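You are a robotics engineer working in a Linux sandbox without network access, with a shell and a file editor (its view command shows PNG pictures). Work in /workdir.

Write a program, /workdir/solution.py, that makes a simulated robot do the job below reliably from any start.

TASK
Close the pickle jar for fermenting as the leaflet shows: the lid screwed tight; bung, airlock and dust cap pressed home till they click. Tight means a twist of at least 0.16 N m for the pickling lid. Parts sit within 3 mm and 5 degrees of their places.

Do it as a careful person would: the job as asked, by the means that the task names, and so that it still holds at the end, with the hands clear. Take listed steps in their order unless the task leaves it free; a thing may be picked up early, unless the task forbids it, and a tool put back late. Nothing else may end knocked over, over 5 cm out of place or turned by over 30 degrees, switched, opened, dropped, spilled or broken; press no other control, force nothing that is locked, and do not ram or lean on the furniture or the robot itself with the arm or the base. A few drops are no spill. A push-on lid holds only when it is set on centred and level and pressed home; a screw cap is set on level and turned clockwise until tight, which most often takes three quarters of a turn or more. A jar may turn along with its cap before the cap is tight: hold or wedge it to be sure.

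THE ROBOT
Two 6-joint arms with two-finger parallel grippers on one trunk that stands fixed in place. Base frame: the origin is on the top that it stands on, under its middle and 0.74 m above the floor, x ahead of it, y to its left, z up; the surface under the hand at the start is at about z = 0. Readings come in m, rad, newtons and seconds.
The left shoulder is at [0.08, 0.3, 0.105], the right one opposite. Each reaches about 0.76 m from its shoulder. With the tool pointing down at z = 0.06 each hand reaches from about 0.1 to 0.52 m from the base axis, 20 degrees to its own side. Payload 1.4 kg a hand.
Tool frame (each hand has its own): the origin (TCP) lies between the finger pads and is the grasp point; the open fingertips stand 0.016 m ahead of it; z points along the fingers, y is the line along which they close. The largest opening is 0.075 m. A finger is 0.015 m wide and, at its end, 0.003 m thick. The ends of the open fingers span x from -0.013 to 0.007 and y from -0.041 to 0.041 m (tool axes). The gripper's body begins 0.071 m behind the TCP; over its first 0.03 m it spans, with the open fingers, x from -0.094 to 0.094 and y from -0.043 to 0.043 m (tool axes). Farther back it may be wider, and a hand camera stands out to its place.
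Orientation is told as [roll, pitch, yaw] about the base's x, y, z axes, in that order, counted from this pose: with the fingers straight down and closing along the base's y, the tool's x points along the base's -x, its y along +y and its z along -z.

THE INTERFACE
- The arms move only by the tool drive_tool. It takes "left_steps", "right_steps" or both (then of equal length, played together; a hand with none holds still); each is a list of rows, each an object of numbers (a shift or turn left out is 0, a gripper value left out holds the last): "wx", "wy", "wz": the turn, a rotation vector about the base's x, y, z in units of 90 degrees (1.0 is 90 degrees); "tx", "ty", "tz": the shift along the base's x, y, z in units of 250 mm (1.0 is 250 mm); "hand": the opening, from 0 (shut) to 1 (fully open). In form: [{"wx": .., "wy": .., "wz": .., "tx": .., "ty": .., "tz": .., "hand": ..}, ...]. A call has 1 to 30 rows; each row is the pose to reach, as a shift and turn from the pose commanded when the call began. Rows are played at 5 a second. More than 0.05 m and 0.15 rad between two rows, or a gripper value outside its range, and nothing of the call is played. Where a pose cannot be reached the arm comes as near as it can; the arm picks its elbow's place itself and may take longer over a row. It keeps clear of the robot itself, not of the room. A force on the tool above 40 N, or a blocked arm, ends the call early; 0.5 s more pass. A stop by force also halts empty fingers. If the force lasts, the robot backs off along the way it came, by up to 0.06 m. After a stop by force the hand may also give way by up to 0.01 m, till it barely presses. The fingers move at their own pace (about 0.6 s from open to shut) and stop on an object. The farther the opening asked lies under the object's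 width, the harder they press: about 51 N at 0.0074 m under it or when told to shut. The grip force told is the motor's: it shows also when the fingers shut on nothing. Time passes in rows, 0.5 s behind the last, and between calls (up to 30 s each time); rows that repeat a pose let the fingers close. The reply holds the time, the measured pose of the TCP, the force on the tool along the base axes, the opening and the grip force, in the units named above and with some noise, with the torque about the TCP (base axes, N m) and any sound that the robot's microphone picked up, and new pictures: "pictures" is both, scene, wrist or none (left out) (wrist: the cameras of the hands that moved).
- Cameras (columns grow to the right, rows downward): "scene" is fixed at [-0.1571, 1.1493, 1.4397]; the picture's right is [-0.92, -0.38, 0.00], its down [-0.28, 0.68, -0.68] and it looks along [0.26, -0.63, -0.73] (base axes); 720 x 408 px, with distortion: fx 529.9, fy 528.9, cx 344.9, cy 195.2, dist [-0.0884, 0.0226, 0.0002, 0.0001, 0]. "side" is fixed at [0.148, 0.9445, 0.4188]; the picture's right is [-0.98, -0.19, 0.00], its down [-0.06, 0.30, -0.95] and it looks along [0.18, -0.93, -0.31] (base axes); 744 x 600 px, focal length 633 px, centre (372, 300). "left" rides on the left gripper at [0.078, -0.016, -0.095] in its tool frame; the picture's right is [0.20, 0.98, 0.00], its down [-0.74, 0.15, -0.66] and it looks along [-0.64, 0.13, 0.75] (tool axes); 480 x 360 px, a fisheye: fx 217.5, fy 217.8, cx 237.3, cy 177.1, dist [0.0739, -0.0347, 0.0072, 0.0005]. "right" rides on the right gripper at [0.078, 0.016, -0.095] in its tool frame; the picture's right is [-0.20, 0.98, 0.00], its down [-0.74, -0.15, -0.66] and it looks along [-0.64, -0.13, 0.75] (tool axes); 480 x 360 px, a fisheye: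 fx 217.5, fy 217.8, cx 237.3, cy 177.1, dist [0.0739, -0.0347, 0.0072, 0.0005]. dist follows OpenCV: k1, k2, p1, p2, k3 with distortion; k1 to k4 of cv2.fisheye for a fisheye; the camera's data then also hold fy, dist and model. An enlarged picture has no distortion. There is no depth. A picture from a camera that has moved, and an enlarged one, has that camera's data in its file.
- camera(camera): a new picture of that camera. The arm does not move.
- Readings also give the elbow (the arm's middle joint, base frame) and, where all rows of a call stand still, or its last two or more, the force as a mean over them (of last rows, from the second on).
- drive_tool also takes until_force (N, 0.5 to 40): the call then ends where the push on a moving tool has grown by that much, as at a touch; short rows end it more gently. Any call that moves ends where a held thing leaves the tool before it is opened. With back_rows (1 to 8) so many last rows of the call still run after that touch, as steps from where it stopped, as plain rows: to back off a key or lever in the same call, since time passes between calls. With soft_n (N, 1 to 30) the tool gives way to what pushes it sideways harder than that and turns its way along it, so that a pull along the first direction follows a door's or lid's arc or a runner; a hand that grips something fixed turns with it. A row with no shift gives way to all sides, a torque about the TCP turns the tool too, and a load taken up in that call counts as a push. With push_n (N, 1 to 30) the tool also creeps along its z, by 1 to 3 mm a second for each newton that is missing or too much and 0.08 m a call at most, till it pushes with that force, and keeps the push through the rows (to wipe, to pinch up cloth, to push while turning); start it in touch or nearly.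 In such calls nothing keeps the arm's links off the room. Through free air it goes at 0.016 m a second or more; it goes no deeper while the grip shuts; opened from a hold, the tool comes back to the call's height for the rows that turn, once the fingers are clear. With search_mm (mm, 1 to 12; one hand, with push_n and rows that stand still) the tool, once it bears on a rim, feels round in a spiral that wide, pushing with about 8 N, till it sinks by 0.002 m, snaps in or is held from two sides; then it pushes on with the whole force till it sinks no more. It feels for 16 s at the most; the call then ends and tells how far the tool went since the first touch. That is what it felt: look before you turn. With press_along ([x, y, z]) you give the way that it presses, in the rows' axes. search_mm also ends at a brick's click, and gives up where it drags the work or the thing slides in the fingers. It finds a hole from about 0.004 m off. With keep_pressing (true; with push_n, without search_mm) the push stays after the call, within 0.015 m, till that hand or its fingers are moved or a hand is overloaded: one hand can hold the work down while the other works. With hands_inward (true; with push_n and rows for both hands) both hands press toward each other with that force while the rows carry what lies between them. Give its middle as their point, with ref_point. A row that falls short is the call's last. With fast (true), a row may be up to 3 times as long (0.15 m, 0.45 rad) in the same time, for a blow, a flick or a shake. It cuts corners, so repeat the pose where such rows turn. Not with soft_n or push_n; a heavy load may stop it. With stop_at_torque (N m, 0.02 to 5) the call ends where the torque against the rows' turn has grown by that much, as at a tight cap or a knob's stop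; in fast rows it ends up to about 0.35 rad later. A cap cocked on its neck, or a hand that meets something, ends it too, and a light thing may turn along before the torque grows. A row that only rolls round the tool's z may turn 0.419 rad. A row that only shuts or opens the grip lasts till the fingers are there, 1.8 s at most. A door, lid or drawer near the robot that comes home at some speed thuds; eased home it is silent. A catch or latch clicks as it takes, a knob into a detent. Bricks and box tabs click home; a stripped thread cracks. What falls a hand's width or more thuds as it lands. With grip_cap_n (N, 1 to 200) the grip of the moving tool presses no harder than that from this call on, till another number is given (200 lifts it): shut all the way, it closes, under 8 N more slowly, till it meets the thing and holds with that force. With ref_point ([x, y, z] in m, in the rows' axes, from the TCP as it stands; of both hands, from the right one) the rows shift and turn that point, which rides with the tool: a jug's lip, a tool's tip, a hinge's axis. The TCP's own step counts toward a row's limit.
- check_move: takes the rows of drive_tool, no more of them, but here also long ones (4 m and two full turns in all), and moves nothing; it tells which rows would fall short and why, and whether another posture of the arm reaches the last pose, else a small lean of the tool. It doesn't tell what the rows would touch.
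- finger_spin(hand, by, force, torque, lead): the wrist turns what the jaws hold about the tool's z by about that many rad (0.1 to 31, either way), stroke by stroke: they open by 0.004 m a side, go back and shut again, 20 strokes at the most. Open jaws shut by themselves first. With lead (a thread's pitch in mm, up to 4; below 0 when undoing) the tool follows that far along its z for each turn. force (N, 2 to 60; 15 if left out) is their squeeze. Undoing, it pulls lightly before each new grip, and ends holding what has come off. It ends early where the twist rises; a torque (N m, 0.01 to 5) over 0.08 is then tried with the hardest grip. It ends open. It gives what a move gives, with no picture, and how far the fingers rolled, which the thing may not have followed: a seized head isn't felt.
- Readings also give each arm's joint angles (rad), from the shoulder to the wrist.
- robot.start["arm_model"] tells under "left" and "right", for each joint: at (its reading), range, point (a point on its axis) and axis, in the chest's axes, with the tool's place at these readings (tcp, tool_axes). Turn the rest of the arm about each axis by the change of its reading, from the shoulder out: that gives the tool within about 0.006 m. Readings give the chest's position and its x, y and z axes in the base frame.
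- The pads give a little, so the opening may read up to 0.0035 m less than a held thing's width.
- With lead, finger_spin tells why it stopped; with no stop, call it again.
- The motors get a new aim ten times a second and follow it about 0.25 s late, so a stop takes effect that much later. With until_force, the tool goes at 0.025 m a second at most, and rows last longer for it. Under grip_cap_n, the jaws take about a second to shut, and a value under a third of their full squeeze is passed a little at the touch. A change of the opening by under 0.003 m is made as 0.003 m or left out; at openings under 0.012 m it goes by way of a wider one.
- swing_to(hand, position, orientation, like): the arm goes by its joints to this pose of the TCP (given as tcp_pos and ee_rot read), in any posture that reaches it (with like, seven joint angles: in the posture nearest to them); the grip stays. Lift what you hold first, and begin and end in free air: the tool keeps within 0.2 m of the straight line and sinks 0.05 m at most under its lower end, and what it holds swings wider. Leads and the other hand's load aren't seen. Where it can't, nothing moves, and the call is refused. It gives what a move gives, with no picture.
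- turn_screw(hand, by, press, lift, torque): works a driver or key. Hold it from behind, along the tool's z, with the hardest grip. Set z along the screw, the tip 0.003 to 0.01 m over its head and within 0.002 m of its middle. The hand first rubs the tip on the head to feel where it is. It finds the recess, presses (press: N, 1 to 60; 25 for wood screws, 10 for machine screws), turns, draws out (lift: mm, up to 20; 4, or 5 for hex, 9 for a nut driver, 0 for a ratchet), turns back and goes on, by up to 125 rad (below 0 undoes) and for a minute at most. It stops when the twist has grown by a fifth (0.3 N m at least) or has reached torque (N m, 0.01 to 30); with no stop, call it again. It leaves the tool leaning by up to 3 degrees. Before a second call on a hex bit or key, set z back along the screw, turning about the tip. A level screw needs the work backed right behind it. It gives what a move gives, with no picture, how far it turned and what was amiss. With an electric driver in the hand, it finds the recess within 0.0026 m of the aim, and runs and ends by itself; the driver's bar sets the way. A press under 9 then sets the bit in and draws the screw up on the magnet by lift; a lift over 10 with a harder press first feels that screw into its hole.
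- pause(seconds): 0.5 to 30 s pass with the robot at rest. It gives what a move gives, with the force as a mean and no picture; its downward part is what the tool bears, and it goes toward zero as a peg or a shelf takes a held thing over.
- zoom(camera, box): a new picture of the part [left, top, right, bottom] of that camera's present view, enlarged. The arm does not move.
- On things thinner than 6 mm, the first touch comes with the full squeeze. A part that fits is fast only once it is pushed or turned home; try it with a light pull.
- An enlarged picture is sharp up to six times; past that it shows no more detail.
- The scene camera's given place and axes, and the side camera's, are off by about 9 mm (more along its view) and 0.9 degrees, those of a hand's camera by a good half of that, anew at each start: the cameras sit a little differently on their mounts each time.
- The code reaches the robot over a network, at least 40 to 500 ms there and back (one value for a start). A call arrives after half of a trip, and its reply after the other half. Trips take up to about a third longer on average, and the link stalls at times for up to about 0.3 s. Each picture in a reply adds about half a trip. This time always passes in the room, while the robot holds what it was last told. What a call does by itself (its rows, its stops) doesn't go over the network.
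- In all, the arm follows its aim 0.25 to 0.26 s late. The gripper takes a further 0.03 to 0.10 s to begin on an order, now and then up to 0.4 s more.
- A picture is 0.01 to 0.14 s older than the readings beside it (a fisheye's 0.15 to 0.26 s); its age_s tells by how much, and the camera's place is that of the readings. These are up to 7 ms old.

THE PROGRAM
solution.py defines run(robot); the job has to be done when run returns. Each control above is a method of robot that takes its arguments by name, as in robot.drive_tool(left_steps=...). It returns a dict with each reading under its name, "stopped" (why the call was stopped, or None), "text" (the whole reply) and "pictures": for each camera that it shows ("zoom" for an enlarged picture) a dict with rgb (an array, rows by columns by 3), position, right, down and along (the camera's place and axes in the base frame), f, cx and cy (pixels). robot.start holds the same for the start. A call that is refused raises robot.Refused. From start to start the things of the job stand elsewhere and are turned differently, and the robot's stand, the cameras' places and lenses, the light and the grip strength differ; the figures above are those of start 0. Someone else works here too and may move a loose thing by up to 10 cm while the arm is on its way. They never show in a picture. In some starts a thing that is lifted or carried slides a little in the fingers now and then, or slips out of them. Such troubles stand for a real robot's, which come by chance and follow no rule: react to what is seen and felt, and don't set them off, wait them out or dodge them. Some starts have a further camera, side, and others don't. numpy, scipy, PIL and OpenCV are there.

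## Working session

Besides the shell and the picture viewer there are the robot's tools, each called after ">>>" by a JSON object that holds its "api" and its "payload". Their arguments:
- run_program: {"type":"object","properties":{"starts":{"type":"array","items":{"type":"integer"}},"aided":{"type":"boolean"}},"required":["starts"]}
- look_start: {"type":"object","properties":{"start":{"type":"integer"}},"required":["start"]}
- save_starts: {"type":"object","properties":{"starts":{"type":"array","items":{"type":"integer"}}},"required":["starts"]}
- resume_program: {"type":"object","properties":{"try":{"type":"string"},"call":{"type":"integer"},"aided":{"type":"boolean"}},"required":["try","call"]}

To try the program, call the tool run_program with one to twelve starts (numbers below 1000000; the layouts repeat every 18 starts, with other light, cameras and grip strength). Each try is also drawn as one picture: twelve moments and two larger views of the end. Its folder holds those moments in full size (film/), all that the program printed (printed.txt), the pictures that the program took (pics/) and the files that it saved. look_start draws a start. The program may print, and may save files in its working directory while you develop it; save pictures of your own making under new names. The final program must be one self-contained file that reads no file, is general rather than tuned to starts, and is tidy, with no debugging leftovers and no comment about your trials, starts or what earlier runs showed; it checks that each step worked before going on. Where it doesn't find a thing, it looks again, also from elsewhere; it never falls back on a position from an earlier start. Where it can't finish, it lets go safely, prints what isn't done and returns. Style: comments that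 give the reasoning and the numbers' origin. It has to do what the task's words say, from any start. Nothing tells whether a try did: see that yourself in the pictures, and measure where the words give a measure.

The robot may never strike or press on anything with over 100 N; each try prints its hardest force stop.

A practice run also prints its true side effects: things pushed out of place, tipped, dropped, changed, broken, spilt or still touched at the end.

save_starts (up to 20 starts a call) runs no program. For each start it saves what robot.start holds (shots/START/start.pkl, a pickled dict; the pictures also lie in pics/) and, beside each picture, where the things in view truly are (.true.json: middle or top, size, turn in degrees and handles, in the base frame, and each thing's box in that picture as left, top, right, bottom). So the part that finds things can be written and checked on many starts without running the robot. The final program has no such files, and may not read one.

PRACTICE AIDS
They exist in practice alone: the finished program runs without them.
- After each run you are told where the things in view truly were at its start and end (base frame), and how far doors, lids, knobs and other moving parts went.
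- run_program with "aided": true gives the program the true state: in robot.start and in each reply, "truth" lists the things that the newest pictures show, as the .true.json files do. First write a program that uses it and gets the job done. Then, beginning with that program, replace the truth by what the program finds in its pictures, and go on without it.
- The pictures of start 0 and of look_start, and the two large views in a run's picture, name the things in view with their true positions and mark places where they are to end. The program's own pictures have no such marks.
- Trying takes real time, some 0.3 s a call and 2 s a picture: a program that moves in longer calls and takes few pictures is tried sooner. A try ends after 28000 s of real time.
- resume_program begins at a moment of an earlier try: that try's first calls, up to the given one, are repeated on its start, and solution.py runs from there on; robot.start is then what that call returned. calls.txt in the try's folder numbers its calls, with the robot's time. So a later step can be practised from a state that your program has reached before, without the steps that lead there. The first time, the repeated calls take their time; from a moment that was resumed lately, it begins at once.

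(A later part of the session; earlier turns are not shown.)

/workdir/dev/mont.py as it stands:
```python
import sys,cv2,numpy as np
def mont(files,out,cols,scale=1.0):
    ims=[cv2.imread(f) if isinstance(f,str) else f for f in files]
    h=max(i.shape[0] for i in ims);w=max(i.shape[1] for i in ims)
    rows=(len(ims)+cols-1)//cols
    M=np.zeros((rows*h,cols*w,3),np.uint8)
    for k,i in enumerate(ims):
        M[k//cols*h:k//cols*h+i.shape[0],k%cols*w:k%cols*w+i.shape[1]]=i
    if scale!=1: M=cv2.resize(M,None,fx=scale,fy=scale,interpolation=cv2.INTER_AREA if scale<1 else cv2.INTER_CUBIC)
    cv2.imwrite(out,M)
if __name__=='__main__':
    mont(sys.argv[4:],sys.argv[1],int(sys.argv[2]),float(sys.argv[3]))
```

```bash
cd /workdir; ls; ls src dev runs; wc -l src/*.py dev/*.py; cat src/a_kin.py src/b_room.py
```

```text
dev
pics
runs
shots
solution.py
src
start0
dev:
base.py
col.py
e1.py
e2.py
f1.py
kin.py
kin0.py
kin1.py
lib0.py
m1.png
m2.png
meas.py
mk.sh
mont.py
prof.py
res1.pkl
v1.py
v2.py

runs:
002_start17
003_start0
003_start7
004_start0
005_start0
005_start4
005_start9

src:
a_kin.py
b_room.py
c_see.py
d_fit.py
  143 src/a_kin.py
   60 src/b_room.py
  148 src/c_see.py
  181 src/d_fit.py
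   28 dev/base.py
   23 dev/col.py
   19 dev/e1.py
   39 dev/e2.py
   14 dev/f1.py
   60 dev/kin.py
    8 dev/kin0.py
   20 dev/kin1.py
  100 dev/lib0.py
   24 dev/meas.py
   12 dev/mont.py
   37 dev/prof.py
   14 dev/v1.py
   10 dev/v2.py
  940 total
import itertools

import cv2
import numpy as np
from scipy import ndimage
from scipy.optimize import least_squares
from scipy.spatial.transform import Rotation

MM = 1e-3
DEG = np.pi / 180
UP = np.array([0.0, 0.0, 1.0])
HANDS = ("left", "right")


# --------------------------------------------------------------------------------------
# Geometry and arm kinematics
# --------------------------------------------------------------------------------------

def unit(v):
    return v / np.maximum(np.linalg.norm(v, axis=-1, keepdims=True), 1e-12)


def rot_x(a):
    c, s = np.cos(a), np.sin(a)
    return np.array([[1, 0, 0], [0, c, -s], [0, s, c]])


def rot_y(a):
    c, s = np.cos(a), np.sin(a)
    return np.array([[c, 0, s], [0, 1, 0], [-s, 0, c]])


def rot_z(a):
    c, s = np.cos(a), np.sin(a)
    return np.array([[c, -s, 0], [s, c, 0], [0, 0, 1]])


def rot_of(rotvec):
    return Rotation.from_rotvec(rotvec).as_matrix()


def rotvec_of(matrix):
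    return Rotation.from_matrix(matrix).as_rotvec()


def angle_between(a, b):
    return np.arctan2(np.linalg.norm(np.cross(a, b)), np.dot(a, b))


def rot_between(a, b):
    """The smallest rotation that takes direction a to direction b."""
    axis = np.cross(a, b)
    if np.linalg.norm(axis) < 1e-9:
        axis = np.cross(a, [1.0, 0.3, 0.0])
    return rot_of(unit(axis) * angle_between(a, b))


class Pose:
    """A rigid frame: origin p, axes as the columns of R."""

    def __init__(self, p, R):
        self.p, self.R = np.array(p, float), np.array(R, float)

    def out(self, local):
        return np.asarray(local) @ self.R.T + self.p

    def local(self, outer):
        return (np.asarray(outer) - self.p) @ self.R

    def __matmul__(self, other):
        return Pose(self.out(other.p), self.R @ other.R)

    def inverse(self):
        return Pose(-self.p @ self.R, self.R.T)

    def shifted(self, by):
        return Pose(self.p + by, self.R)

    def turned(self, R, about):
        return Pose(about + R @ (self.p - about), R @ self.R)

    @property
    def axis(self):
        return self.R[:, 2]


TOOL_DOWN = np.diag([-1.0, 1.0, -1.0])


def tool_axes(heading, lean):
    """Fingers leaning out from straight down towards `heading`, closing along a level line."""
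    return rot_z(heading) @ rot_y(-lean) @ TOOL_DOWN


class Kinematics:
    """Closed-form model of one arm. The link lengths are those of robot.start["arm_model"]."""

    SHOULDER_OUT, UPPER, FORE, WRIST = 0.02, 0.264, np.array([0.245, 0.0, 0.06]), 0.074
    TCP = np.array([0.044, 0.0, 0.1663])    # from where the last two axes cross, in tool axes

    def __init__(self, model, chest):
        self.base = np.array([*model["point"][0][:2], chest[2]])
        self.sense = np.sign(model["axis"][0][2])       # the two arms are mirror images
        self.limits = np.delete(np.array(model["range"]), 2, axis=0)    # joint 3 is a dummy

    def links(self, q):
        """Shoulder, elbow, the wrist's frame and the tool's frame."""
        R = rot_z(self.sense * q[0])
        shoulder = self.base + self.SHOULDER_OUT * R[:, 0]
        R = R @ rot_y(q[1])
        elbow = shoulder + self.UPPER * R[:, 2]
        R = R @ rot_y(q[2] - np.pi / 2)
        wrist = Pose(elbow + R @ self.FORE, R @ rot_y(q[3] - np.pi / 2))
        R = wrist.R @ rot_x(self.sense * (np.pi / 2 - q[4])) @ rot_z(-self.sense * q[5]) @ TOOL_DOWN
        return shoulder, elbow, wrist, Pose(wrist.p - self.WRIST * wrist.axis + R @ self.TCP, R)

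    def tool(self, q):
        return self.links(q)[3]

    def joints(self, pose, spare=0.02):
        """Joint angles for a tool pose, or None unless all are `spare` rad inside their range."""
        centre = pose.out(-self.TCP) - self.base
        bearing = np.arctan2(centre[1], centre[0])
        R = rot_z(-bearing) @ pose.R
        pitch = np.arctan2(R[0, 2], R[2, 2]) % (2 * np.pi)
        side = np.arcsin(np.clip(R[1, 2], -1, 1))
        rest = (rot_y(pitch - np.pi) @ rot_x(side)).T @ R @ TOOL_DOWN
        out = np.hypot(*centre[:2]) - self.SHOULDER_OUT - self.WRIST * np.sin(pitch)
        high = centre[2] - self.WRIST * np.cos(pitch)
        fore = np.linalg.norm(self.FORE)
        cos_bend = (out ** 2 + high ** 2 - self.UPPER ** 2 - fore ** 2) / (2 * self.UPPER * fore)
        if abs(cos_bend) > 1:
            return None
        bend = np.arccos(cos_bend)
        shoulder = np.arctan2(out, high) - np.arctan2(fore * np.sin(bend), self.UPPER + fore * cos_bend)
        elbow = bend + np.arctan2(self.FORE[2], self.FORE[0])
        q = np.array([self.sense * bearing, shoulder, elbow, pitch - shoulder - elbow,
                      np.pi / 2 - self.sense * side, -self.sense * np.arctan2(rest[1, 0], rest[0, 0])])
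        return q if self.spare(q) >= spare else None

    def spare(self, q):
        """Distance to the nearest joint limit; a straight elbow (0.24 rad) counts as one."""
        return min((q - self.limits[:, 0]).min(), (self.limits[:, 1] - q).min(), (q[2] - 0.5) / 2)
# --------------------------------------------------------------------------------------
# Clearance: the robot as spheres, the things on the table as cylinders and wedges
# --------------------------------------------------------------------------------------

def sphere_chain(a, b, radius, count):
    return np.c_[np.linspace(a, b, count), np.full(count, radius)]


# Measured on enlarged pictures of the hand: x, y, z and radius in mm, in tool axes.
# A finger is a triangular plate; its y counts outward from its pad.
FINGER_SPHERES = MM * np.array([
    [4, 2, 12, 4], [-2, 2, 12, 4], [3, 3, 3, 5], [-10, 2, 4, 5], [2, 4, -8, 6], [-20, 3, -6, 6],
    [0, 6, -21, 8], [-16, 6, -22, 9], [-34, 4, -20, 8], [-3, 9, -38, 12], [-25, 9, -40, 12],
    [-50, 7, -36, 11], [-72, 7, -44, 11], [-95, 7, -49, 11], [-5, 11, -54, 13], [-32, 11, -54, 13]])
PALM_SPHERES = MM * np.array(
    [[x, y, -78, 20] for x in (-10, -42, -74) for y in (-27, 0, 27)]
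    + [[-44, 0, z, 35] for z in (-110, -140, -175)])
CAMERA_SPHERES = MM * np.array([[90, 18, -109, 23], [58, 13, -112, 11], [36, 10, -114, 11], [12, 7, -116, 11]])
# The camera mast stands between the shoulders and leans backwards.
MAST_SPHERES = np.vstack([sphere_chain([0, 0, 0.0], [0, 0, 0.07], 0.052, 3),
                          sphere_chain([-0.01, 0, 0.11], [-0.16, 0, 0.5], 0.035, 10)])


def hand_spheres(side, opening):
    fingers = FINGER_SPHERES + [0, opening / 2, 0, 0]
    camera = CAMERA_SPHERES * [1, 1 if side == "right" else -1, 1, 1]
    return np.vstack([fingers, fingers * [1, -1, 1, 1], PALM_SPHERES, camera])


def sphere_gaps(a, b):
    """For each sphere of a, its gap to the nearest of b."""
    return (np.linalg.norm(a[:, None, :3] - b[None, :, :3], axis=2) - b[:, 3]).min(axis=1) - a[:, 3]


class Post:
    """An upright cylinder standing on the table."""

    def __init__(self, xy, radius, height):
        self.xy, self.radius, self.height = np.array(xy[:2], float), radius, height

    def distance(self, points):
        out = np.linalg.norm(points[:, :2] - self.xy, axis=1) - self.radius
        over = points[:, 2] - self.height
        return np.hypot(np.maximum(out, 0), np.maximum(over, 0)) + np.minimum(np.maximum(out, over), 0)


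class Leaflet:
    """The leaflet: a 420 mm wide board that leans back on a stand, 193 mm deep and 265 mm high."""

    HALF_WIDTH, DEPTH, HEIGHT, SETBACK = 0.21, 0.193, 0.265, 0.15

    def __init__(self, foot_xy, heading):
        self.frame = Pose([*foot_xy, 0.0], rot_z(heading))     # middle of the front edge, x backwards

    def distance(self, points):
        x, y, z = self.frame.local(points).T
        front = (z * self.SETBACK - x * self.HEIGHT) / np.hypot(self.SETBACK, self.HEIGHT)
        across = np.max([front, x - self.DEPTH, z - self.HEIGHT], axis=0)
        along = np.abs(y) - self.HALF_WIDTH
        return np.hypot(np.maximum(across, 0), np.maximum(along, 0)) + np.minimum(np.maximum(across, along), 0)
```

```bash
cd /workdir; cat src/c_see.py src/d_fit.py
```

```text
# --------------------------------------------------------------------------------------
# Pictures
# --------------------------------------------------------------------------------------

class View:
    """One picture with its lens. Points are given in the camera's axes (right, down, along)."""

    def __init__(self, picture):
        self.rgb = picture["rgb"].astype(np.float32)
        self.size = np.array(self.rgb.shape[1::-1])
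        axes = np.column_stack([picture["right"], picture["down"], picture["along"]])
        self.told = Pose(picture["position"], rot_of(rotvec_of(axes)))
        self.focal = np.array([picture["f"], picture.get("fy", picture["f"])])
        self.centre = np.array([picture["cx"], picture["cy"]]) - 0.5    # told from the pixel's corner
        self.model, self.dist = picture.get("model"), picture.get("dist")
        self.smooth = cv2.GaussianBlur(self.rgb, (0, 0), 0.7)

    def _radius(self, angle):
        """Distance from the centre, in focal lengths, of a ray `angle` off the axis."""
        if self.model == "fisheye":
            return angle * np.polyval([*self.dist[3::-1], 1], angle ** 2)
        r = np.tan(np.minimum(angle, 1.5))
        if self.model is None:
            return r
        return r * np.polyval([self.dist[1], self.dist[0], 1], np.minimum(r, 1.3) ** 2)

    def project(self, points):
        off = np.maximum(np.linalg.norm(points[..., :2], axis=-1, keepdims=True), 1e-9)
        return points[..., :2] / off * self._radius(np.arctan2(off, points[..., 2:])) * self.focal + self.centre

    def rays(self, pixels):
        flat = (np.asarray(pixels, float) - self.centre) / self.focal
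        angles = np.linspace(0, 1.45, 3000)
        angle = np.interp(np.linalg.norm(flat, axis=-1, keepdims=True), self._radius(angles), angles)
        return np.concatenate([unit(flat) * np.sin(angle), np.cos(angle)], axis=-1)

    def shows(self, pixels, margin=0):
        inside = np.all((pixels >= margin) & (pixels <= self.size - 1 - margin), axis=-1)
        if self.model == "fisheye":     # its corners are black
            inside &= np.linalg.norm(pixels - self.centre, axis=-1) < 0.495 * self.size[0] - margin
        return inside


def sample(image, pixels):
    pixels = pixels.astype(np.float32)
    return cv2.remap(image, pixels[..., 0], pixels[..., 1], cv2.INTER_LINEAR, borderMode=cv2.BORDER_REPLICATE)


def tint(rgb):
    """Log of red and of blue over green: light and shade cancel, and a colour cast only shifts it."""
    log = np.log(rgb + 6.0)     # the 6 keeps the grain in dark pixels small
    return log[..., ::2] - log[..., 1:2]


# --------------------------------------------------------------------------------------
# Models: the edges that a thing shows to a camera
# --------------------------------------------------------------------------------------

RIM, CREASE, LINE = 0, 1, 2     # against the background; within the outline; a bright thin line


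class Edges:
    """Sample points on a model's edges, with their direction and the side that is outward."""

    def __init__(self, points, along, outward, kind, label):
        self.points, self.along, self.outward = points, along, outward
        self.kind = np.broadcast_to(kind, len(points))
        self.label = np.broadcast_to(label, len(points))

    def _fields(self):
        return self.points, self.along, self.outward, self.kind, self.label

    def __getitem__(self, which):
        return Edges(*(field[which] for field in self._fields()))

    def placed(self, pose):
        return Edges(pose.out(self.points), self.along @ pose.R.T, self.outward @ pose.R.T, self.kind, self.label)

    @staticmethod
    def joined(many):
        return Edges(*map(np.concatenate, zip(*(edges._fields() for edges in many))))


class Lathe:
    """A round part. Its profile (radius, height in mm) runs outward below, up outside, inward on top."""

    def __init__(self, name, profile):
        self.name = name
        self.profile = MM * np.array(profile, float)
        self.radius, self.height = self.profile.max(axis=0)
        self.middle = UP * self.height / 2

    def hits(self, points, directions):
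        """Signed distances along rays to the surface, nan where a face is missed."""
        (r0, z0), (dr, dz) = self.profile.T, (np.roll(self.profile, -1, axis=0) - self.profile).T
        flat = np.abs(dz) < 1e-7
        slope = dr / np.where(flat, 1, dz)
        pz, vz = points[:, 2:], directions[:, 2:]
        pp, pv, vv = ((u[:, :2] * v[:, :2]).sum(axis=1, keepdims=True)
                      for u, v in ((points, points), (points, directions), (directions, directions)))
        cone = r0 + (pz - z0) * slope
        a, b, c = vv - (vz * slope) ** 2, pv - cone * vz * slope, pp - cone ** 2
        with np.errstate(all="ignore"):
            root = np.sqrt(b * b - a * c)
            on_cone = np.stack([(-b - root) / a, (-b + root) / a])
            share = (pz + on_cone * vz - z0) / dz
            on_cone[~((share >= 0) & (share <= 1)) | flat] = np.nan
            on_flat = (z0 - pz) / vz
            share = (np.sqrt(pp + 2 * pv * on_flat + vv * on_flat ** 2) - r0) / dr
            on_flat[~((share >= 0) & (share <= 1) & flat)] = np.nan
        return np.hstack([*on_cone, on_flat])

    def hides(self, points, eye):
        return (self.hits(points, unit(eye - points)) > 0).any(axis=1)

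    def edges(self, eye, spacing=None):
        spacing = spacing or max(self.radius, self.height / 2) / 14
        run = np.roll(self.profile, -1, axis=0) - self.profile
        normals = unit(run[:, ::-1] * [1, -1])
        bearing, reach = np.arctan2(eye[1], eye[0]), np.hypot(*eye[:2])

        def around(turn, rz):
            return np.c_[rz[..., 0] * np.cos(turn), rz[..., 0] * np.sin(turn), rz[..., 1] + 0 * turn]

        found = []
        for i, corner in enumerate(self.profile):
            if corner[0] > 0:       # the circle that this corner of the profile makes
                turn = np.linspace(0, 2 * np.pi, max(12, int(2 * np.pi * corner[0] / spacing)), endpoint=False)
                points = around(turn, corner)
                before, after = (((eye - points) * around(turn, normals[k])).sum(axis=1) > 0 for k in (i - 1, i))
                circle = Edges(points, around(turn + np.pi / 2, np.array([1.0, 0])),
                               around(turn, unit(normals[i - 1] + normals[i])), CREASE, self.name)
                sharp = normals[i - 1] @ normals[i] < 0.8
                found.append(circle[(before != after) | (before & after & sharp)])
            n_r, n_z = normals[i]
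            cosine = (n_r * corner[0] - n_z * (eye[2] - corner[1])) / (n_r * reach + 1e-12)
            count = int(np.linalg.norm(run[i]) / spacing + 0.3)
            if abs(cosine) < 1 and count and n_r > 0:       # the two lines where the face turns away
                rz = corner + run[i] * ((np.arange(count) + 0.5) / count)[:, None]
                for sign in (-1, 1):
                    turn = np.full(count, bearing + sign * np.arccos(cosine))
                    found.append(Edges(around(turn, rz), around(turn, unit(run[i])), around(turn, normals[i]),
                                       CREASE, self.name))
        edges = Edges.joined(found)
        lifted = edges.points + 0.03 * MM * edges.outward       # so that a face doesn't hide its own edge
        hits = self.hits(lifted, unit(eye - lifted))
        edges.kind = np.where((hits < 0).any(axis=1), CREASE, RIM)
        return edges[~(hits > 0).any(axis=1)]
# Profiles measured on enlarged pictures of the parts, in the leaflet's order.
PARTS = {name: Lathe(name, profile) for name, profile in {
    "disc": [(0, 1), (36, 1), (36, 4), (7, 4), (7, 37), (5.5, 40), (0, 40)],
    "weight": [(7.6, 0), (20, 0), (20, 28), (8.8, 28), (7.6, 26.8)],
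    "lid": [(43.5, 0), (47.3, 0), (47.3, 14.5), (45.8, 16), (23.6, 16), (23.6, 40.5), (22.3, 42), (14.8, 42),
            (13.6, 40.8), (13.6, 13), (43.5, 13)],
    "ring": [(24.5, 0), (28.5, 0), (28.5, 12), (24.5, 12)],
    "bung": [(5, 0), (10.8, 0), (12.8, 5), (12.8, 14), (16.5, 14), (16.5, 25), (15.5, 26), (6.5, 26), (5, 24.5)],
    "airlock": [(0, 0), (3.3, 0), (4.5, 4), (4.5, 20), (17.5, 20), (17.5, 76), (15.1, 76), (15.1, 23), (0, 23)],
    "bell": [(10, 0), (12, 0), (12, 32), (11, 33), (0, 33), (0, 31), (10, 31)],
    "cap": [(18, 0), (22, 0), (22, 12), (21, 13), (0, 13), (0, 10), (18, 10)],
}.items()}

# Colours as tints less the table's: a line from the lit to the shaded face, the distance from that
# line at which the likeness has fallen to a half, and the range of brightness (the table's is 1).
COLOURS = {
    "disc": ((-0.20, 0.00), (-0.12, -0.02), 0.05, (0.85, 9)),
    "weight": ((0.16, -0.12), (0.24, -0.40), 0.08, (0.1, 0.85)),
    "lid": ((-0.80, 0.50), (-0.24, 0.28), 0.15, (0.1, 9)),
    "ring": ((0.02, -1.10), (0.02, -0.70), 0.16, (0.25, 9)),
    "bung": ((0.55, -0.10), (0.85, -0.17), 0.2, (0.1, 9)),
    "airlock": ((-0.32, 0.10), (-0.15, 0.05), 0.05, (0.55, 1.35)),
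    "bell": ((0.35, -0.55), (0.50, -0.72), 0.14, (0.3, 9)),
    "cap": ((-0.80, -0.35), (-0.36, -0.28), 0.15, (0.15, 9)),
    "wood": ((0.02, -0.30), (0.10, -0.50), 0.08, (0.3, 9)),
    "pickles": ((-0.25, -0.25), (-0.32, -0.75), 0.14, (0.2, 9)),
    "table": ((-0.01, 0.00), (0.02, 0.00), 0.07, (0.4, 9)),
}


def likeness(rgb, name, table):
    """From 0 to 1: how much each pixel looks like `name`, given the table's colour in this camera."""
    start, end, spread, (dark, bright) = COLOURS[name]
    run = np.subtract(end, start)
    off = tint(rgb) - tint(table) - start
    off = off - np.clip(off @ run / (run @ run), 0, 1)[..., None] * run
    level = rgb.mean(axis=-1) / table.mean()
    lit = np.clip(np.minimum(level - dark, bright - level) / 0.15 + 0.5, 0, 1)
    return (lit / (1 + ((off ** 2).sum(axis=-1) / spread ** 2) ** 2)).astype(np.float32)


# --------------------------------------------------------------------------------------
# Fitting a model to a picture
# --------------------------------------------------------------------------------------

def drawn(view, model, pose, screens=()):
    """The model's edges that show in the picture, with their pixels and outward normals there.

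    `screens` are (model, pose) of other things that may stand in front; all poses are in camera axes.
    """
    eye = np.zeros(3)
    edges = model.edges(pose.local(eye)).placed(pose)
    for thing, place in screens:
        edges = edges[~thing.hides(place.local(edges.points), place.local(eye))]
    edges = edges[view.shows(view.project(edges.points), 4) & (edges.points[:, 2] > 0.02)]
    pixels = view.project(edges.points)
    normals = unit(view.project(edges.points + 0.1 * MM * edges.along) - pixels)[:, ::-1] * [1, -1]
    outward = view.project(edges.points + 0.1 * MM * edges.outward) - pixels
    normals[(normals * outward).sum(axis=1) < 0] *= -1
    return edges, pixels, normals


def edge_offsets(view, edges, pixels, normals, reach):
    """How far out along its normal each edge lies in the picture (pixels), and how clear it is (0 to 1)."""
    pad = 8
    steps = np.arange(-2 * np.ceil(reach) - pad, 2 * np.ceil(reach) + pad + 1) / 2      # half pixels
    line = pixels[:, None] + normals[:, None] * steps[:, None]
    across = normals[:, None, ::-1] * [1, -1]
    colour = sum(sample(view.smooth, line + shift * across) for shift in (-2, -1, 0, 1, 2)) / 5

    def shifted(values, by):
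        return values[:, pad + by:values.shape[1] - pad + by]

    contrast = np.linalg.norm(shifted(colour, 2) - shifted(colour, -2), axis=2)
    thin = edges.kind == LINE
    blue = ndimage.uniform_filter1d(colour[thin, :, 2], 3, axis=1)
    contrast[thin] = np.maximum(2 * shifted(blue, 0) - shifted(blue, 8) - shifted(blue, -8), 0)
    worth = np.ones_like(contrast)
    worth[thin] = np.clip((shifted(blue, 0) - np.maximum(shifted(blue, 8), shifted(blue, -8))) / 4, 0, 1)
    for name in set(edges.label[edges.kind == RIM]):
        # An outline has the part's colour on its inner side only.
        rim = (edges.kind == RIM) & (edges.label == name)
        like = likeness(colour[rim], name, view.table)
        inner = np.maximum(shifted(like, -4), shifted(like, -8))
        worth[rim] = 0.15 + 0.85 * np.clip(inner - shifted(like, 5), 0, 1)
    offsets = steps[pad:-pad]
    score = contrast / (contrast + 15) * worth * np.exp(-0.5 * (offsets / reach) ** 2)
    peak = (contrast[:, 1:-1] >= contrast[:, :-2]) & (contrast[:, 1:-1] > contrast[:, 2:])
    best = 1 + np.argmax(score[:, 1:-1] * peak, axis=1)
    rows = np.arange(len(pixels))
    left, top, right = (contrast[rows, best + k] for k in (-1, 0, 1))
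    fine = 0.25 * np.clip((right - left) / np.maximum(2 * top - left - right, 1e-6), -1, 1)
    return offsets[best] + fine, np.clip((top - 3) / 10, 0, 1) * peak[rows, best - 1]   # grain makes up to 3


class Fit:
    """A model's pose in camera axes, and the share of its edges that the picture bears out."""

    def __init__(self, pose, support, count=0, information=None):
        self.pose, self.support, self.count, self.information = pose, support, count, information


def fit_edges(view, model, guess, screens=(), reach=12, shift=10 * MM, tilt=4 * DEG, spin=1e-4, start=None):
    """Gauss-Newton on the edge offsets. `shift`, `tilt` and `spin` tell how far off the guess may be."""
    pose = start or guess
    prior = np.diag(1 / np.array([shift, shift, shift, tilt, tilt, spin]) ** 2)
    for width in [*np.geomspace(max(reach, 2.5), 2.5, 7), 2.0, 2.0]:
        edges, pixels, normals = drawn(view, model, pose, screens)
        if len(pixels) < 15:
            return Fit(guess, 0.0)
        offsets, clear = edge_offsets(view, edges, pixels, normals, width)
        if width > 5:       # in a wide search an inner edge is easily taken for its neighbour
            clear = clear * np.where(edges.kind == CREASE, 0.05, 1)
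        middle = pose.out(model.middle)
        slope = np.stack([((view.project(edges.points + 1e-5 * e) - pixels) * normals).sum(axis=1) / 1e-5
                          for e in np.eye(3)], axis=1)
        jacobian = np.c_[slope, np.cross(edges.points - middle, slope) @ pose.R]
        strayed = np.r_[middle - guess.out(model.middle), rotvec_of(guess.R.T @ pose.R)]
        step, noise = np.zeros(6), max(0.4, width / 6)
        for tolerance in (width, width / 2, width / 3, width / 4, width / 4):
            weight = clear / (1 + ((offsets - jacobian @ step) / max(tolerance, 0.8)) ** 2) ** 2
            # Neighbouring samples err alike, so all together count as 30 at the most.
            weight = weight / noise ** 2 * min(1, 30 / max(weight.sum(), 1))
            information = jacobian.T @ (weight[:, None] * jacobian)
            step = np.linalg.solve(information + prior, jacobian.T @ (weight * offsets) - prior @ strayed)
        pose = pose.turned(rot_of(pose.R @ step[3:]), middle).shifted(step[:3])
    agrees = (np.abs(offsets - jacobian @ step) < 1.0) * clear
    return Fit(pose, agrees.mean(), len(pixels), information)


def silhouette(view, part, pose, scale):
    """The part's area in the picture, as a mask `scale` times the picture's size."""
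    mask = np.zeros(np.ceil(view.size[::-1] * scale).astype(int), np.uint8)
    turn = np.linspace(0, 2 * np.pi, 25)
    ring = np.c_[np.cos(turn), np.sin(turn), 0 * turn]
    mesh = view.project(pose.out(part.profile[:, None, :1] * ring + part.profile[:, None, 1:] * UP))
    mesh = np.round(np.clip((mesh + 0.5) * scale - 0.5, -4000, 4000) * 16).astype(np.int32)
    for a, b in zip(mesh, np.roll(mesh, 1, axis=0)):
        for quad in np.stack([a[:-1], a[1:], b[1:], b[:-1]], axis=1):
            cv2.fillConvexPoly(mask, quad, 1, shift=4)
    return mask


def slide(view, model, guess, screens=(), within=15 * MM, depths=(0.9, 0.95, 1.0, 1.05, 1.1)):
    """Slides the outline across the picture and in depth, to where it best parts its colour from the rest."""
    middle = guess.out(model.middle)
    centre = view.project(middle)
    per_metre = np.linalg.norm(view.project(middle + [MM, 0, 0]) - centre) / MM
    stride = max(1.0, within * per_metre / 24)
    grid = np.arange(-24, 25) * stride
    shifts = np.stack(np.meshgrid(grid, grid), axis=-1).reshape(-1, 1, 2)
    shifts = shifts[np.linalg.norm(shifts[:, 0], axis=1) <= within * per_metre]
    maps, best = {}, (-np.inf, guess)
    for depth in depths:
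        pose = guess.shifted(middle * (depth - 1))
        edges, pixels, normals = drawn(view, model, pose, screens)
        score, count = np.zeros(len(shifts)), 10
        for name in set(edges.label[edges.kind == RIM]):
            if name not in maps:
                maps[name] = cv2.GaussianBlur(likeness(view.smooth, name, view.table), (0, 0), 0.7 * stride)
            rim = (edges.kind == RIM) & (edges.label == name)
            at, gap = pixels[rim] + shifts, 1.5 * stride * normals[rim]
            score += (sample(maps[name], at - gap) - sample(maps[name], at + gap)).sum(axis=1)
            count += rim.sum()
        if score.max() / count > best[0]:
            there = view.rays(centre + shifts[np.argmax(score), 0]) * np.linalg.norm(middle) * depth
            best = (score.max() / count, guess.shifted(there - middle))
    return best


def find(view, model, guess, screens=(), within=15 * MM, tilt=5 * DEG):
    """The best of several fits: from the guess, and from where the outline slides to when tilted."""
    middle = guess.out(model.middle)
    starts = [guess]
    level = unit(np.cross(guess.axis, middle))
    for lean in (0, -0.8 * tilt, 0.8 * tilt):
        leaning = guess.turned(rot_of(level * lean), middle)
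        spread = min(within / np.linalg.norm(middle), 0.16)
        starts.append(slide(view, model, leaning, screens, within, 1 + spread * np.linspace(-1, 1, 7))[1])
    fits = [fit_edges(view, model, guess, screens, 10, within, tilt, start=start) for start in starts]
    return max(fits, key=lambda fit: fit.support * fit.count / (fit.count + 30))
```

```bash
cd /workdir; cat dev/lib0.py dev/e2.py dev/f1.py
```

```text
import sys,pickle,os,time
sys.path.insert(0,'/workdir/dev')
for f in ('a_kin','b_room'): exec(open(f'/workdir/src/{f}.py').read())
np.set_printoptions(precision=4,suppress=True,linewidth=200)
NAMES={'pressing disc':'disc','stoneware weight':'weight','day ring':'ring','airlock bell':'bell','pickling lid':'lid','rubber bung':'bung','airlock':'airlock','dust cap':'cap','airlock block':'block','pickle jar':'jar','pickling leaflet':'leaflet','canning jar':'can'}
def truth(r): return {NAMES[t['name']]:t for t in r['truth']}
def obstacles(T,skip=()):
    o=[]
    for n,t in T.items():
        c=np.array(t['centre'])
        if n in skip: continue
        if n=='leaflet':
            h=np.radians(t['yaw']+90);o.append(Leaflet(c[:2]-.0965*np.array([np.cos(h),np.sin(h)]),h))
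        elif n=='jar': o+=[Post(c,.06,.165),Post(c,.085,.042)]
        else: o.append(Post(c,t['size'][0]/2*(1.4 if n=='block' else 1),t['foot_top_z'][1]))
    return o
class A:
    def __init__(s,robot,h):
        s.robot=robot;s.h=h
        st=robot.start
        m=st['arm_model'] if 'arm_model' in st else pickle.load(open('/workdir/shots/0/start.pkl','rb'))['arm_model']
        s.k=Kinematics(m[h],[0,0,.105]);s.read(st);s.cmd=s.pose
    def read(s,r):
        s.r=r;h=s.h
        s.pose=Pose(r[h+'_tcp_pos'],Rotation.from_euler('xyz',r[h+'_ee_rot']).as_matrix()@TOOL_DOWN)
        s.F=np.array(r[h+'_force']);s.M=np.array(r[h+'_moment']);s.q=np.delete(r[h+'_joint angles'],2);s.open=r[h+'_opening']
    def spheres(s,q):
        sh,el,w,t=s.k.links(q);H=hand_spheres(s.h,s.open)
        hand=np.vstack([np.c_[t.out(H[:,:3]),H[:,3]],np.c_[w.out([[.07,0,-.07],[0,0,-.01]]),[.048,.048]]])
        return hand,sphere_chain(el,w.p,.048,6),np.vstack([sphere_chain(sh,el,.045,6),sphere_chain(s.k.base*[1,1,0],s.k.base,.05,3)])
    def clear(s,q,obs):
        hand,fore,up=s.spheres(q);al=np.vstack([hand,fore,up[2:6]])
        d=min((o.distance(al[:,:3])-al[:,3]).min() for o in obs)
        return min(d,(hand[:,2]-hand[:,3]).min(),sphere_gaps(hand,up).min()+.01,sphere_gaps(al,np.vstack([MAST_SPHERES,*s.other.spheres(s.other.q)])).min())
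    def rows(s,poses,hand=None):
        out=[]
        for P in poses:
            row=dict(zip(('tx','ty','tz','wx','wy','wz'),map(float,np.r_[(P.p-s.cmd.p)/.25,rotvec_of(P.R@s.cmd.R.T)/(np.pi/2)])))
            if hand is not None: row['hand']=hand
            out.append(row)
        return out
    def drive(s,poses,hand=None,tag=None,**kw):
        for i in range(0,len(poses),30):
            r=s.robot.drive_tool(**{s.h+'_steps':s.rows(poses[i:i+30],hand)},**kw);s.read(r);s.cmd=poses[i:i+30][-1]
            if tag is not None or r['stopped']:
                print(tag,f"t={r['t']:.1f}",'p',s.pose.p,'err',np.round((s.pose.p-s.cmd.p)*1e3,1),np.round(rotvec_of(s.pose.R@s.cmd.R.T)/DEG,1),'F',s.F,'M',s.M,'open',s.open,r[s.h+'_grip_force'],r['stopped'] or '',extra(r))
            if r['stopped']: s.cmd=s.pose;break
        return r
    def line(s,P,hand=None,step=.03,hold=0,**kw):
        d=P.p-s.cmd.p;w=rotvec_of(P.R@s.cmd.R.T);n=max(1,int(np.ceil(max(np.linalg.norm(d)/step,np.linalg.norm(w)/.13))))
        return s.drive([Pose(s.cmd.p+d*k/n,rot_of(w*k/n)@s.cmd.R) for k in list(range(1,n+1))+[n]*hold],hand,**kw)
    def seg(s,a,b):
        n=1
        while True:
            qs=np.linspace(a,b,n+1);P=[s.k.tool(q) for q in qs]
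            m=max(max(np.linalg.norm(u.p-v.p)/.04,np.linalg.norm(rotvec_of(u.R@v.R.T))/.13) for u,v in zip(P,P[1:]))
            if m<=1: return qs[1:],P[1:]
            n=int(np.ceil(n*m))
    def travel(s,P,obs,hand=None,need=.025,**kw):
        qb=s.k.joints(P)
        if qb is None or s.clear(qb,obs)<.012: return None
        qa=s.q;need=min(need,s.clear(qa,obs)-.002,s.clear(qb,obs)-.002);rng=np.random.default_rng(0)
        for k in range(300):
            via=[qa,qb] if k==0 else [qa,np.clip((qa+qb)/2+rng.normal(size=6)*min(.15+k*.01,.6)+[0,-.2,0,-.2,0,0],*s.k.limits.T),qb]
            S=[s.seg(a,b) for a,b in zip(via,via[1:])]
            if all(s.k.spare(q)>0 and s.clear(q,obs)>need for qs,_ in S for q in qs):
                return s.drive([p for _,ps in S for p in ps]+[P,P],hand,**kw)
        print('no path');return None
def extra(r):
    return {k:v for k,v in r.items() if k not in('stopped','text','truth','pictures','t') and not k.startswith(('left_','right_','chest')) and 'joints allow' not in k} or ''
def proj(p,X):
    d=np.array(X)-p['position']; c=np.array([d@p['right'],d@p['down'],d@p['along']])
    x,y=c[0]/c[2],c[1]/c[2]
    if p.get('model')=='radial':
        r2=x*x+y*y;k=1+p['dist'][0]*r2+p['dist'][1]*r2*r2;x*=k;y*=k
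    if p.get('model')=='fisheye':
        r=np.hypot(x,y);t=np.arctan(r);k=p['dist'];td=t*(1+k[0]*t**2+k[1]*t**4+k[2]*t**6+k[3]*t**8);x*=td/r;y*=td/r
    return p['f']*x+p['cx'],p.get('fy',p['f'])*y+p['cy'],np.linalg.norm(c)*np.sign(c[2])
def save(name,q,a,T,**kw):
    pickle.dump(dict(pic=q,p=a.pose.p,R=a.pose.R,q=a.q,h=a.h,open=a.open,T=T,**kw),open(name+'.pkl','wb'));cv2.imwrite(name+'.png',q['rgb'][:,:,::-1])
def zoom_at(robot,cam,p,X,half):
    u,v,d=proj(p,X);H,W=p['rgb'].shape[:2];h=half*p['f']/d
    if d<0 or not(10<u<W-10 and 10<v<H-10): return None
    return robot.zoom(camera=cam,box=[float(x) for x in (max(0,u-h),max(0,v-h),min(W,u+h),min(H,v+h))])['pictures']['zoom']
for f in ('c_see','d_fit'): exec(open(f'/workdir/src/{f}.py').read())
from mont import mont
def table_of(v):
    t=tint(v.smooth[::3,::3]).reshape(-1,2);c=v.smooth[::3,::3].reshape(-1,3)
    m=(np.linalg.norm(t-[.21,-.06],axis=1)<.09)&(c.mean(1)>80)
    return np.percentile(c[m],60,axis=0) if m.sum()>300 else np.array([180,146,138.])
def overlay(v,items,up=1,text=''):
    im=cv2.resize(v.rgb[:,:,::-1].astype('u1'),None,fx=up,fy=up,interpolation=cv2.INTER_CUBIC)
    for model,pose,screens in items:
        e,px,n=drawn(v,model,pose,screens)
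        if len(px)==0: continue
        off,cl=edge_offsets(v,e,px,n,2.0)
        for p,o,c in zip(px,off,cl):
            cv2.circle(im,tuple(int(x) for x in np.round(((p+.5)*up-.5)*16)),14,(0,255,0) if abs(o)<1 and c>.3 else (0,0,255),-1,cv2.LINE_AA,4)
    cv2.putText(im,text,(3,16),0,.55,(0,0,0),3);cv2.putText(im,text,(3,16),0,.55,(255,255,255),1)
    return im
exec(open('/workdir/dev/lib0.py').read())
def run(robot):
    T=truth(robot.start);arms={h:A(robot,h) for h in HANDS}
    arms['left'].other=arms['right'];arms['right'].other=arms['left']
    obs=obstacles(T)
    def park(a,b=0):
        d=rot_z(b)[:,0]
        return a.travel(Pose(a.k.base*[1,1,0]+.24*d+[0,0,.22],tool_axes(b,17*DEG)),obs)
    for h,a in arms.items():
        s=a.k.sense
        for i,b in enumerate((-50,0,50,-10)):
            print(h,b,park(a,s*b*DEG) is not None)
            p=robot.camera(camera=h)['pictures'][h];save(f'survey_{h}{i}',p,a,T)
        a.travel(Pose(a.k.base*[1,1,0]+[.24,-s*.05,.15],tool_axes(-s*10*DEG,0)),obs)
        for o in (0,.5,1):
            a.line(a.cmd,hand=o,hold=1)
            save(f'fing_{h}{o}',robot.zoom(camera=h,box=[140,80,340,280])['pictures']['zoom'],a,T)
    for n in ['jar','disc','weight','lid','ring','bung','airlock','bell','cap']:
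        c=np.array(T[n]['centre']);top=T[n]['foot_top_z'][1]
        done=False
        for a in sorted(arms.values(),key=lambda a:abs(np.linalg.norm((c-a.k.base)[:2])-.35)):
            b=np.arctan2(*(c-a.k.base)[1::-1]);best=None
            for lean in (30,20,10):
                for dy in range(-90,91,15):
                    Ps=[Pose([*c[:2],top+z],tool_axes(b+dy*DEG,lean*DEG)) for z in (.08,.04)]
                    qs=[a.k.joints(P,.05) for P in Ps]
                    if any(q is None for q in qs): continue
                    cl=min(a.clear(q,obstacles(T,[n] if n!='jar' else [])) for q in qs)
                    sc=min(cl,.03)*100-abs(dy)*.003+lean*.02
                    if cl>.018 and(best is None or sc>best[0]): best=(sc,Ps)
            if best is None: continue
            for i,P in enumerate(best[1]):
                r=a.travel(P,obs,tag=n,pictures='wrist')
                if r is None: print('cannot',n);break
                T.update(truth(r));p=r['pictures'][a.h];save(f'{n}{i}_fish',p,a,dict(T))
                q=zoom_at(robot,a.h,p,T[n]['centre'] if n!='jar' else [*c[:2],.14],max(T[n]['size'])*.5+.03 if n!='jar' else .075)
                if q is not None: save(f'{n}{i}_zoom',q,a,dict(T))
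            park(a,-a.k.sense*10*DEG);break
    print('.'*1500)
exec(open('dev/lib0.py').read())
import glob
np.set_printoptions(precision=1)
ims=[];res={}
for n in PARTS:
    for f in sorted(glob.glob(f'runs/005_*/{n}?_zoom.pkl')):
        d=pickle.load(open(f,'rb'));v=View(d['pic']);v.table=table_of(v);m=PARTS[n]
        W=Pose([*d['T'][n]['centre'][:2],0],np.eye(3));g=v.told.inverse()@W
        t=time.time();sc,p=slide(v,m,g,within=.025);t1=time.time();F=fit_edges(v,m,p,tilt=6*DEG);res[f]=(F.pose.p,F.pose.R)
        w=v.told@F.pose
        C=np.linalg.inv(F.information[:5,:5]+1e-3*np.eye(5));sd=np.sqrt(np.diag(C))
        print(n,f[14:15],d['h'][0],f'{sc:.2f} {F.support:.2f} {F.count} {t1-t:.2f}s {time.time()-t1:.2f}s','err',(w.p-W.p)*1e3,'axis in tool-yaw frame',(rot_z(-np.arctan2(-d['R'][0,1],d['R'][1,1]))@w.axis)[:2]/DEG,'sd',sd[:3]*1e3,sd[3:]/DEG)
        if 'start4' in f or n=='bell' and 'start0' in f: ims.append(overlay(v,[(m,F.pose,())]))
mont(ims,'dev/m1.png',4,.9);pickle.dump(res,open('dev/res1.pkl','wb'))
```

View /workdir/start0/pics/000_side.png

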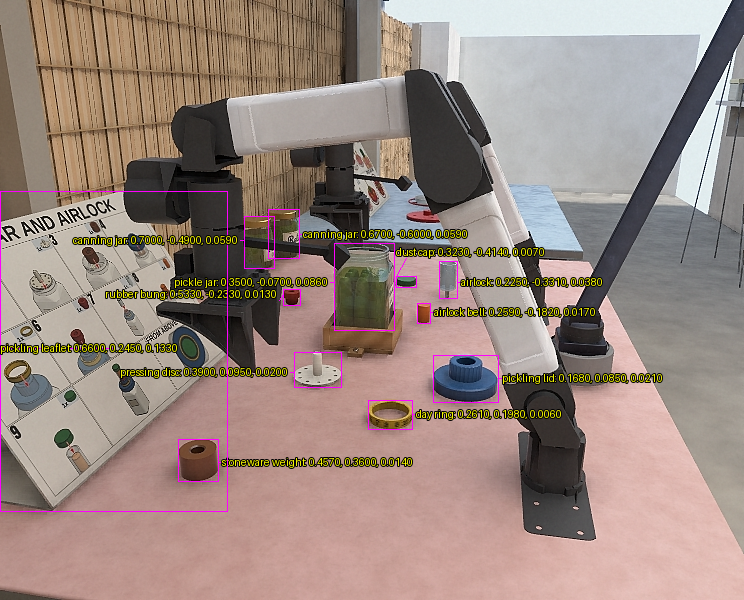

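```bash
cd /workdir; cat dev/mont.py dev/mk.sh; ls runs/005_start0 | head -80; python3 dev/mont.py dev/m1.png 3 1 runs/005_start0/jar0_zoom.png runs/005_start0/jar1_zoom.png runs/005_start4/jar1_zoom.png runs/005_start0/fing_left0.png runs/005_start0/fing_left0.5.png runs/005_start0/fing_left1.png
```

```text
import sys,cv2,numpy as np
def mont(files,out,cols,scale=1.0):
    ims=[cv2.imread(f) if isinstance(f,str) else f for f in files]
    h=max(i.shape[0] for i in ims);w=max(i.shape[1] for i in ims)
    rows=(len(ims)+cols-1)//cols
    M=np.zeros((rows*h,cols*w,3),np.uint8)
    for k,i in enumerate(ims):
        M[k//cols*h:k//cols*h+i.shape[0],k%cols*w:k%cols*w+i.shape[1]]=i
    if scale!=1: M=cv2.resize(M,None,fx=scale,fy=scale,interpolation=cv2.INTER_AREA if scale<1 else cv2.INTER_CUBIC)
    cv2.imwrite(out,M)
if __name__=='__main__':
    mont(sys.argv[4:],sys.argv[1],int(sys.argv[2]),float(sys.argv[3]))
#!/bin/bash
cd /workdir; (sed '/^if __name__/,$d' dev/kin.py; cat dev/base.py; cat $1) > solution.py
airlock0_fish.pkl
airlock0_fish.png
airlock0_zoom.pkl
airlock0_zoom.png
airlock1_fish.pkl
airlock1_fish.png
airlock1_zoom.pkl
airlock1_zoom.png
bell0_fish.pkl
bell0_fish.png
bell0_zoom.pkl
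bell0_zoom.png
bell1_fish.pkl
bell1_fish.png
bell1_zoom.pkl
bell1_zoom.png
bung0_fish.pkl
bung0_fish.png
bung0_zoom.pkl
bung0_zoom.png
bung1_fish.pkl
bung1_fish.png
bung1_zoom.pkl
bung1_zoom.png
calls.txt
cap0_fish.pkl
cap0_fish.png
cap0_zoom.pkl
cap0_zoom.png
cap1_fish.pkl
cap1_fish.png
cap1_zoom.pkl
cap1_zoom.png
disc0_fish.pkl
disc0_fish.png
disc0_zoom.pkl
disc0_zoom.png
disc1_fish.pkl
disc1_fish.png
film
film.png
fing_left0.5.pkl
fing_left0.5.png
fing_left0.pkl
fing_left0.png
fing_left1.pkl
fing_left1.png
fing_right0.5.pkl
fing_right0.5.png
fing_right0.pkl
fing_right0.png
fing_right1.pkl
fing_right1.png
jar0_fish.pkl
jar0_fish.png
jar0_zoom.pkl
jar0_zoom.png
jar1_fish.pkl
jar1_fish.png
jar1_zoom.pkl
jar1_zoom.png
lid0_fish.pkl
lid0_fish.png
lid0_zoom.pkl
lid0_zoom.png
lid1_fish.pkl
lid1_fish.png
lid1_zoom.pkl
lid1_zoom.png
pics
printed.txt
ring0_fish.pkl
ring0_fish.png
ring0_zoom.pkl
ring0_zoom.png
ring1_fish.pkl
ring1_fish.png
ring1_zoom.pkl
ring1_zoom.png
solution.py
```

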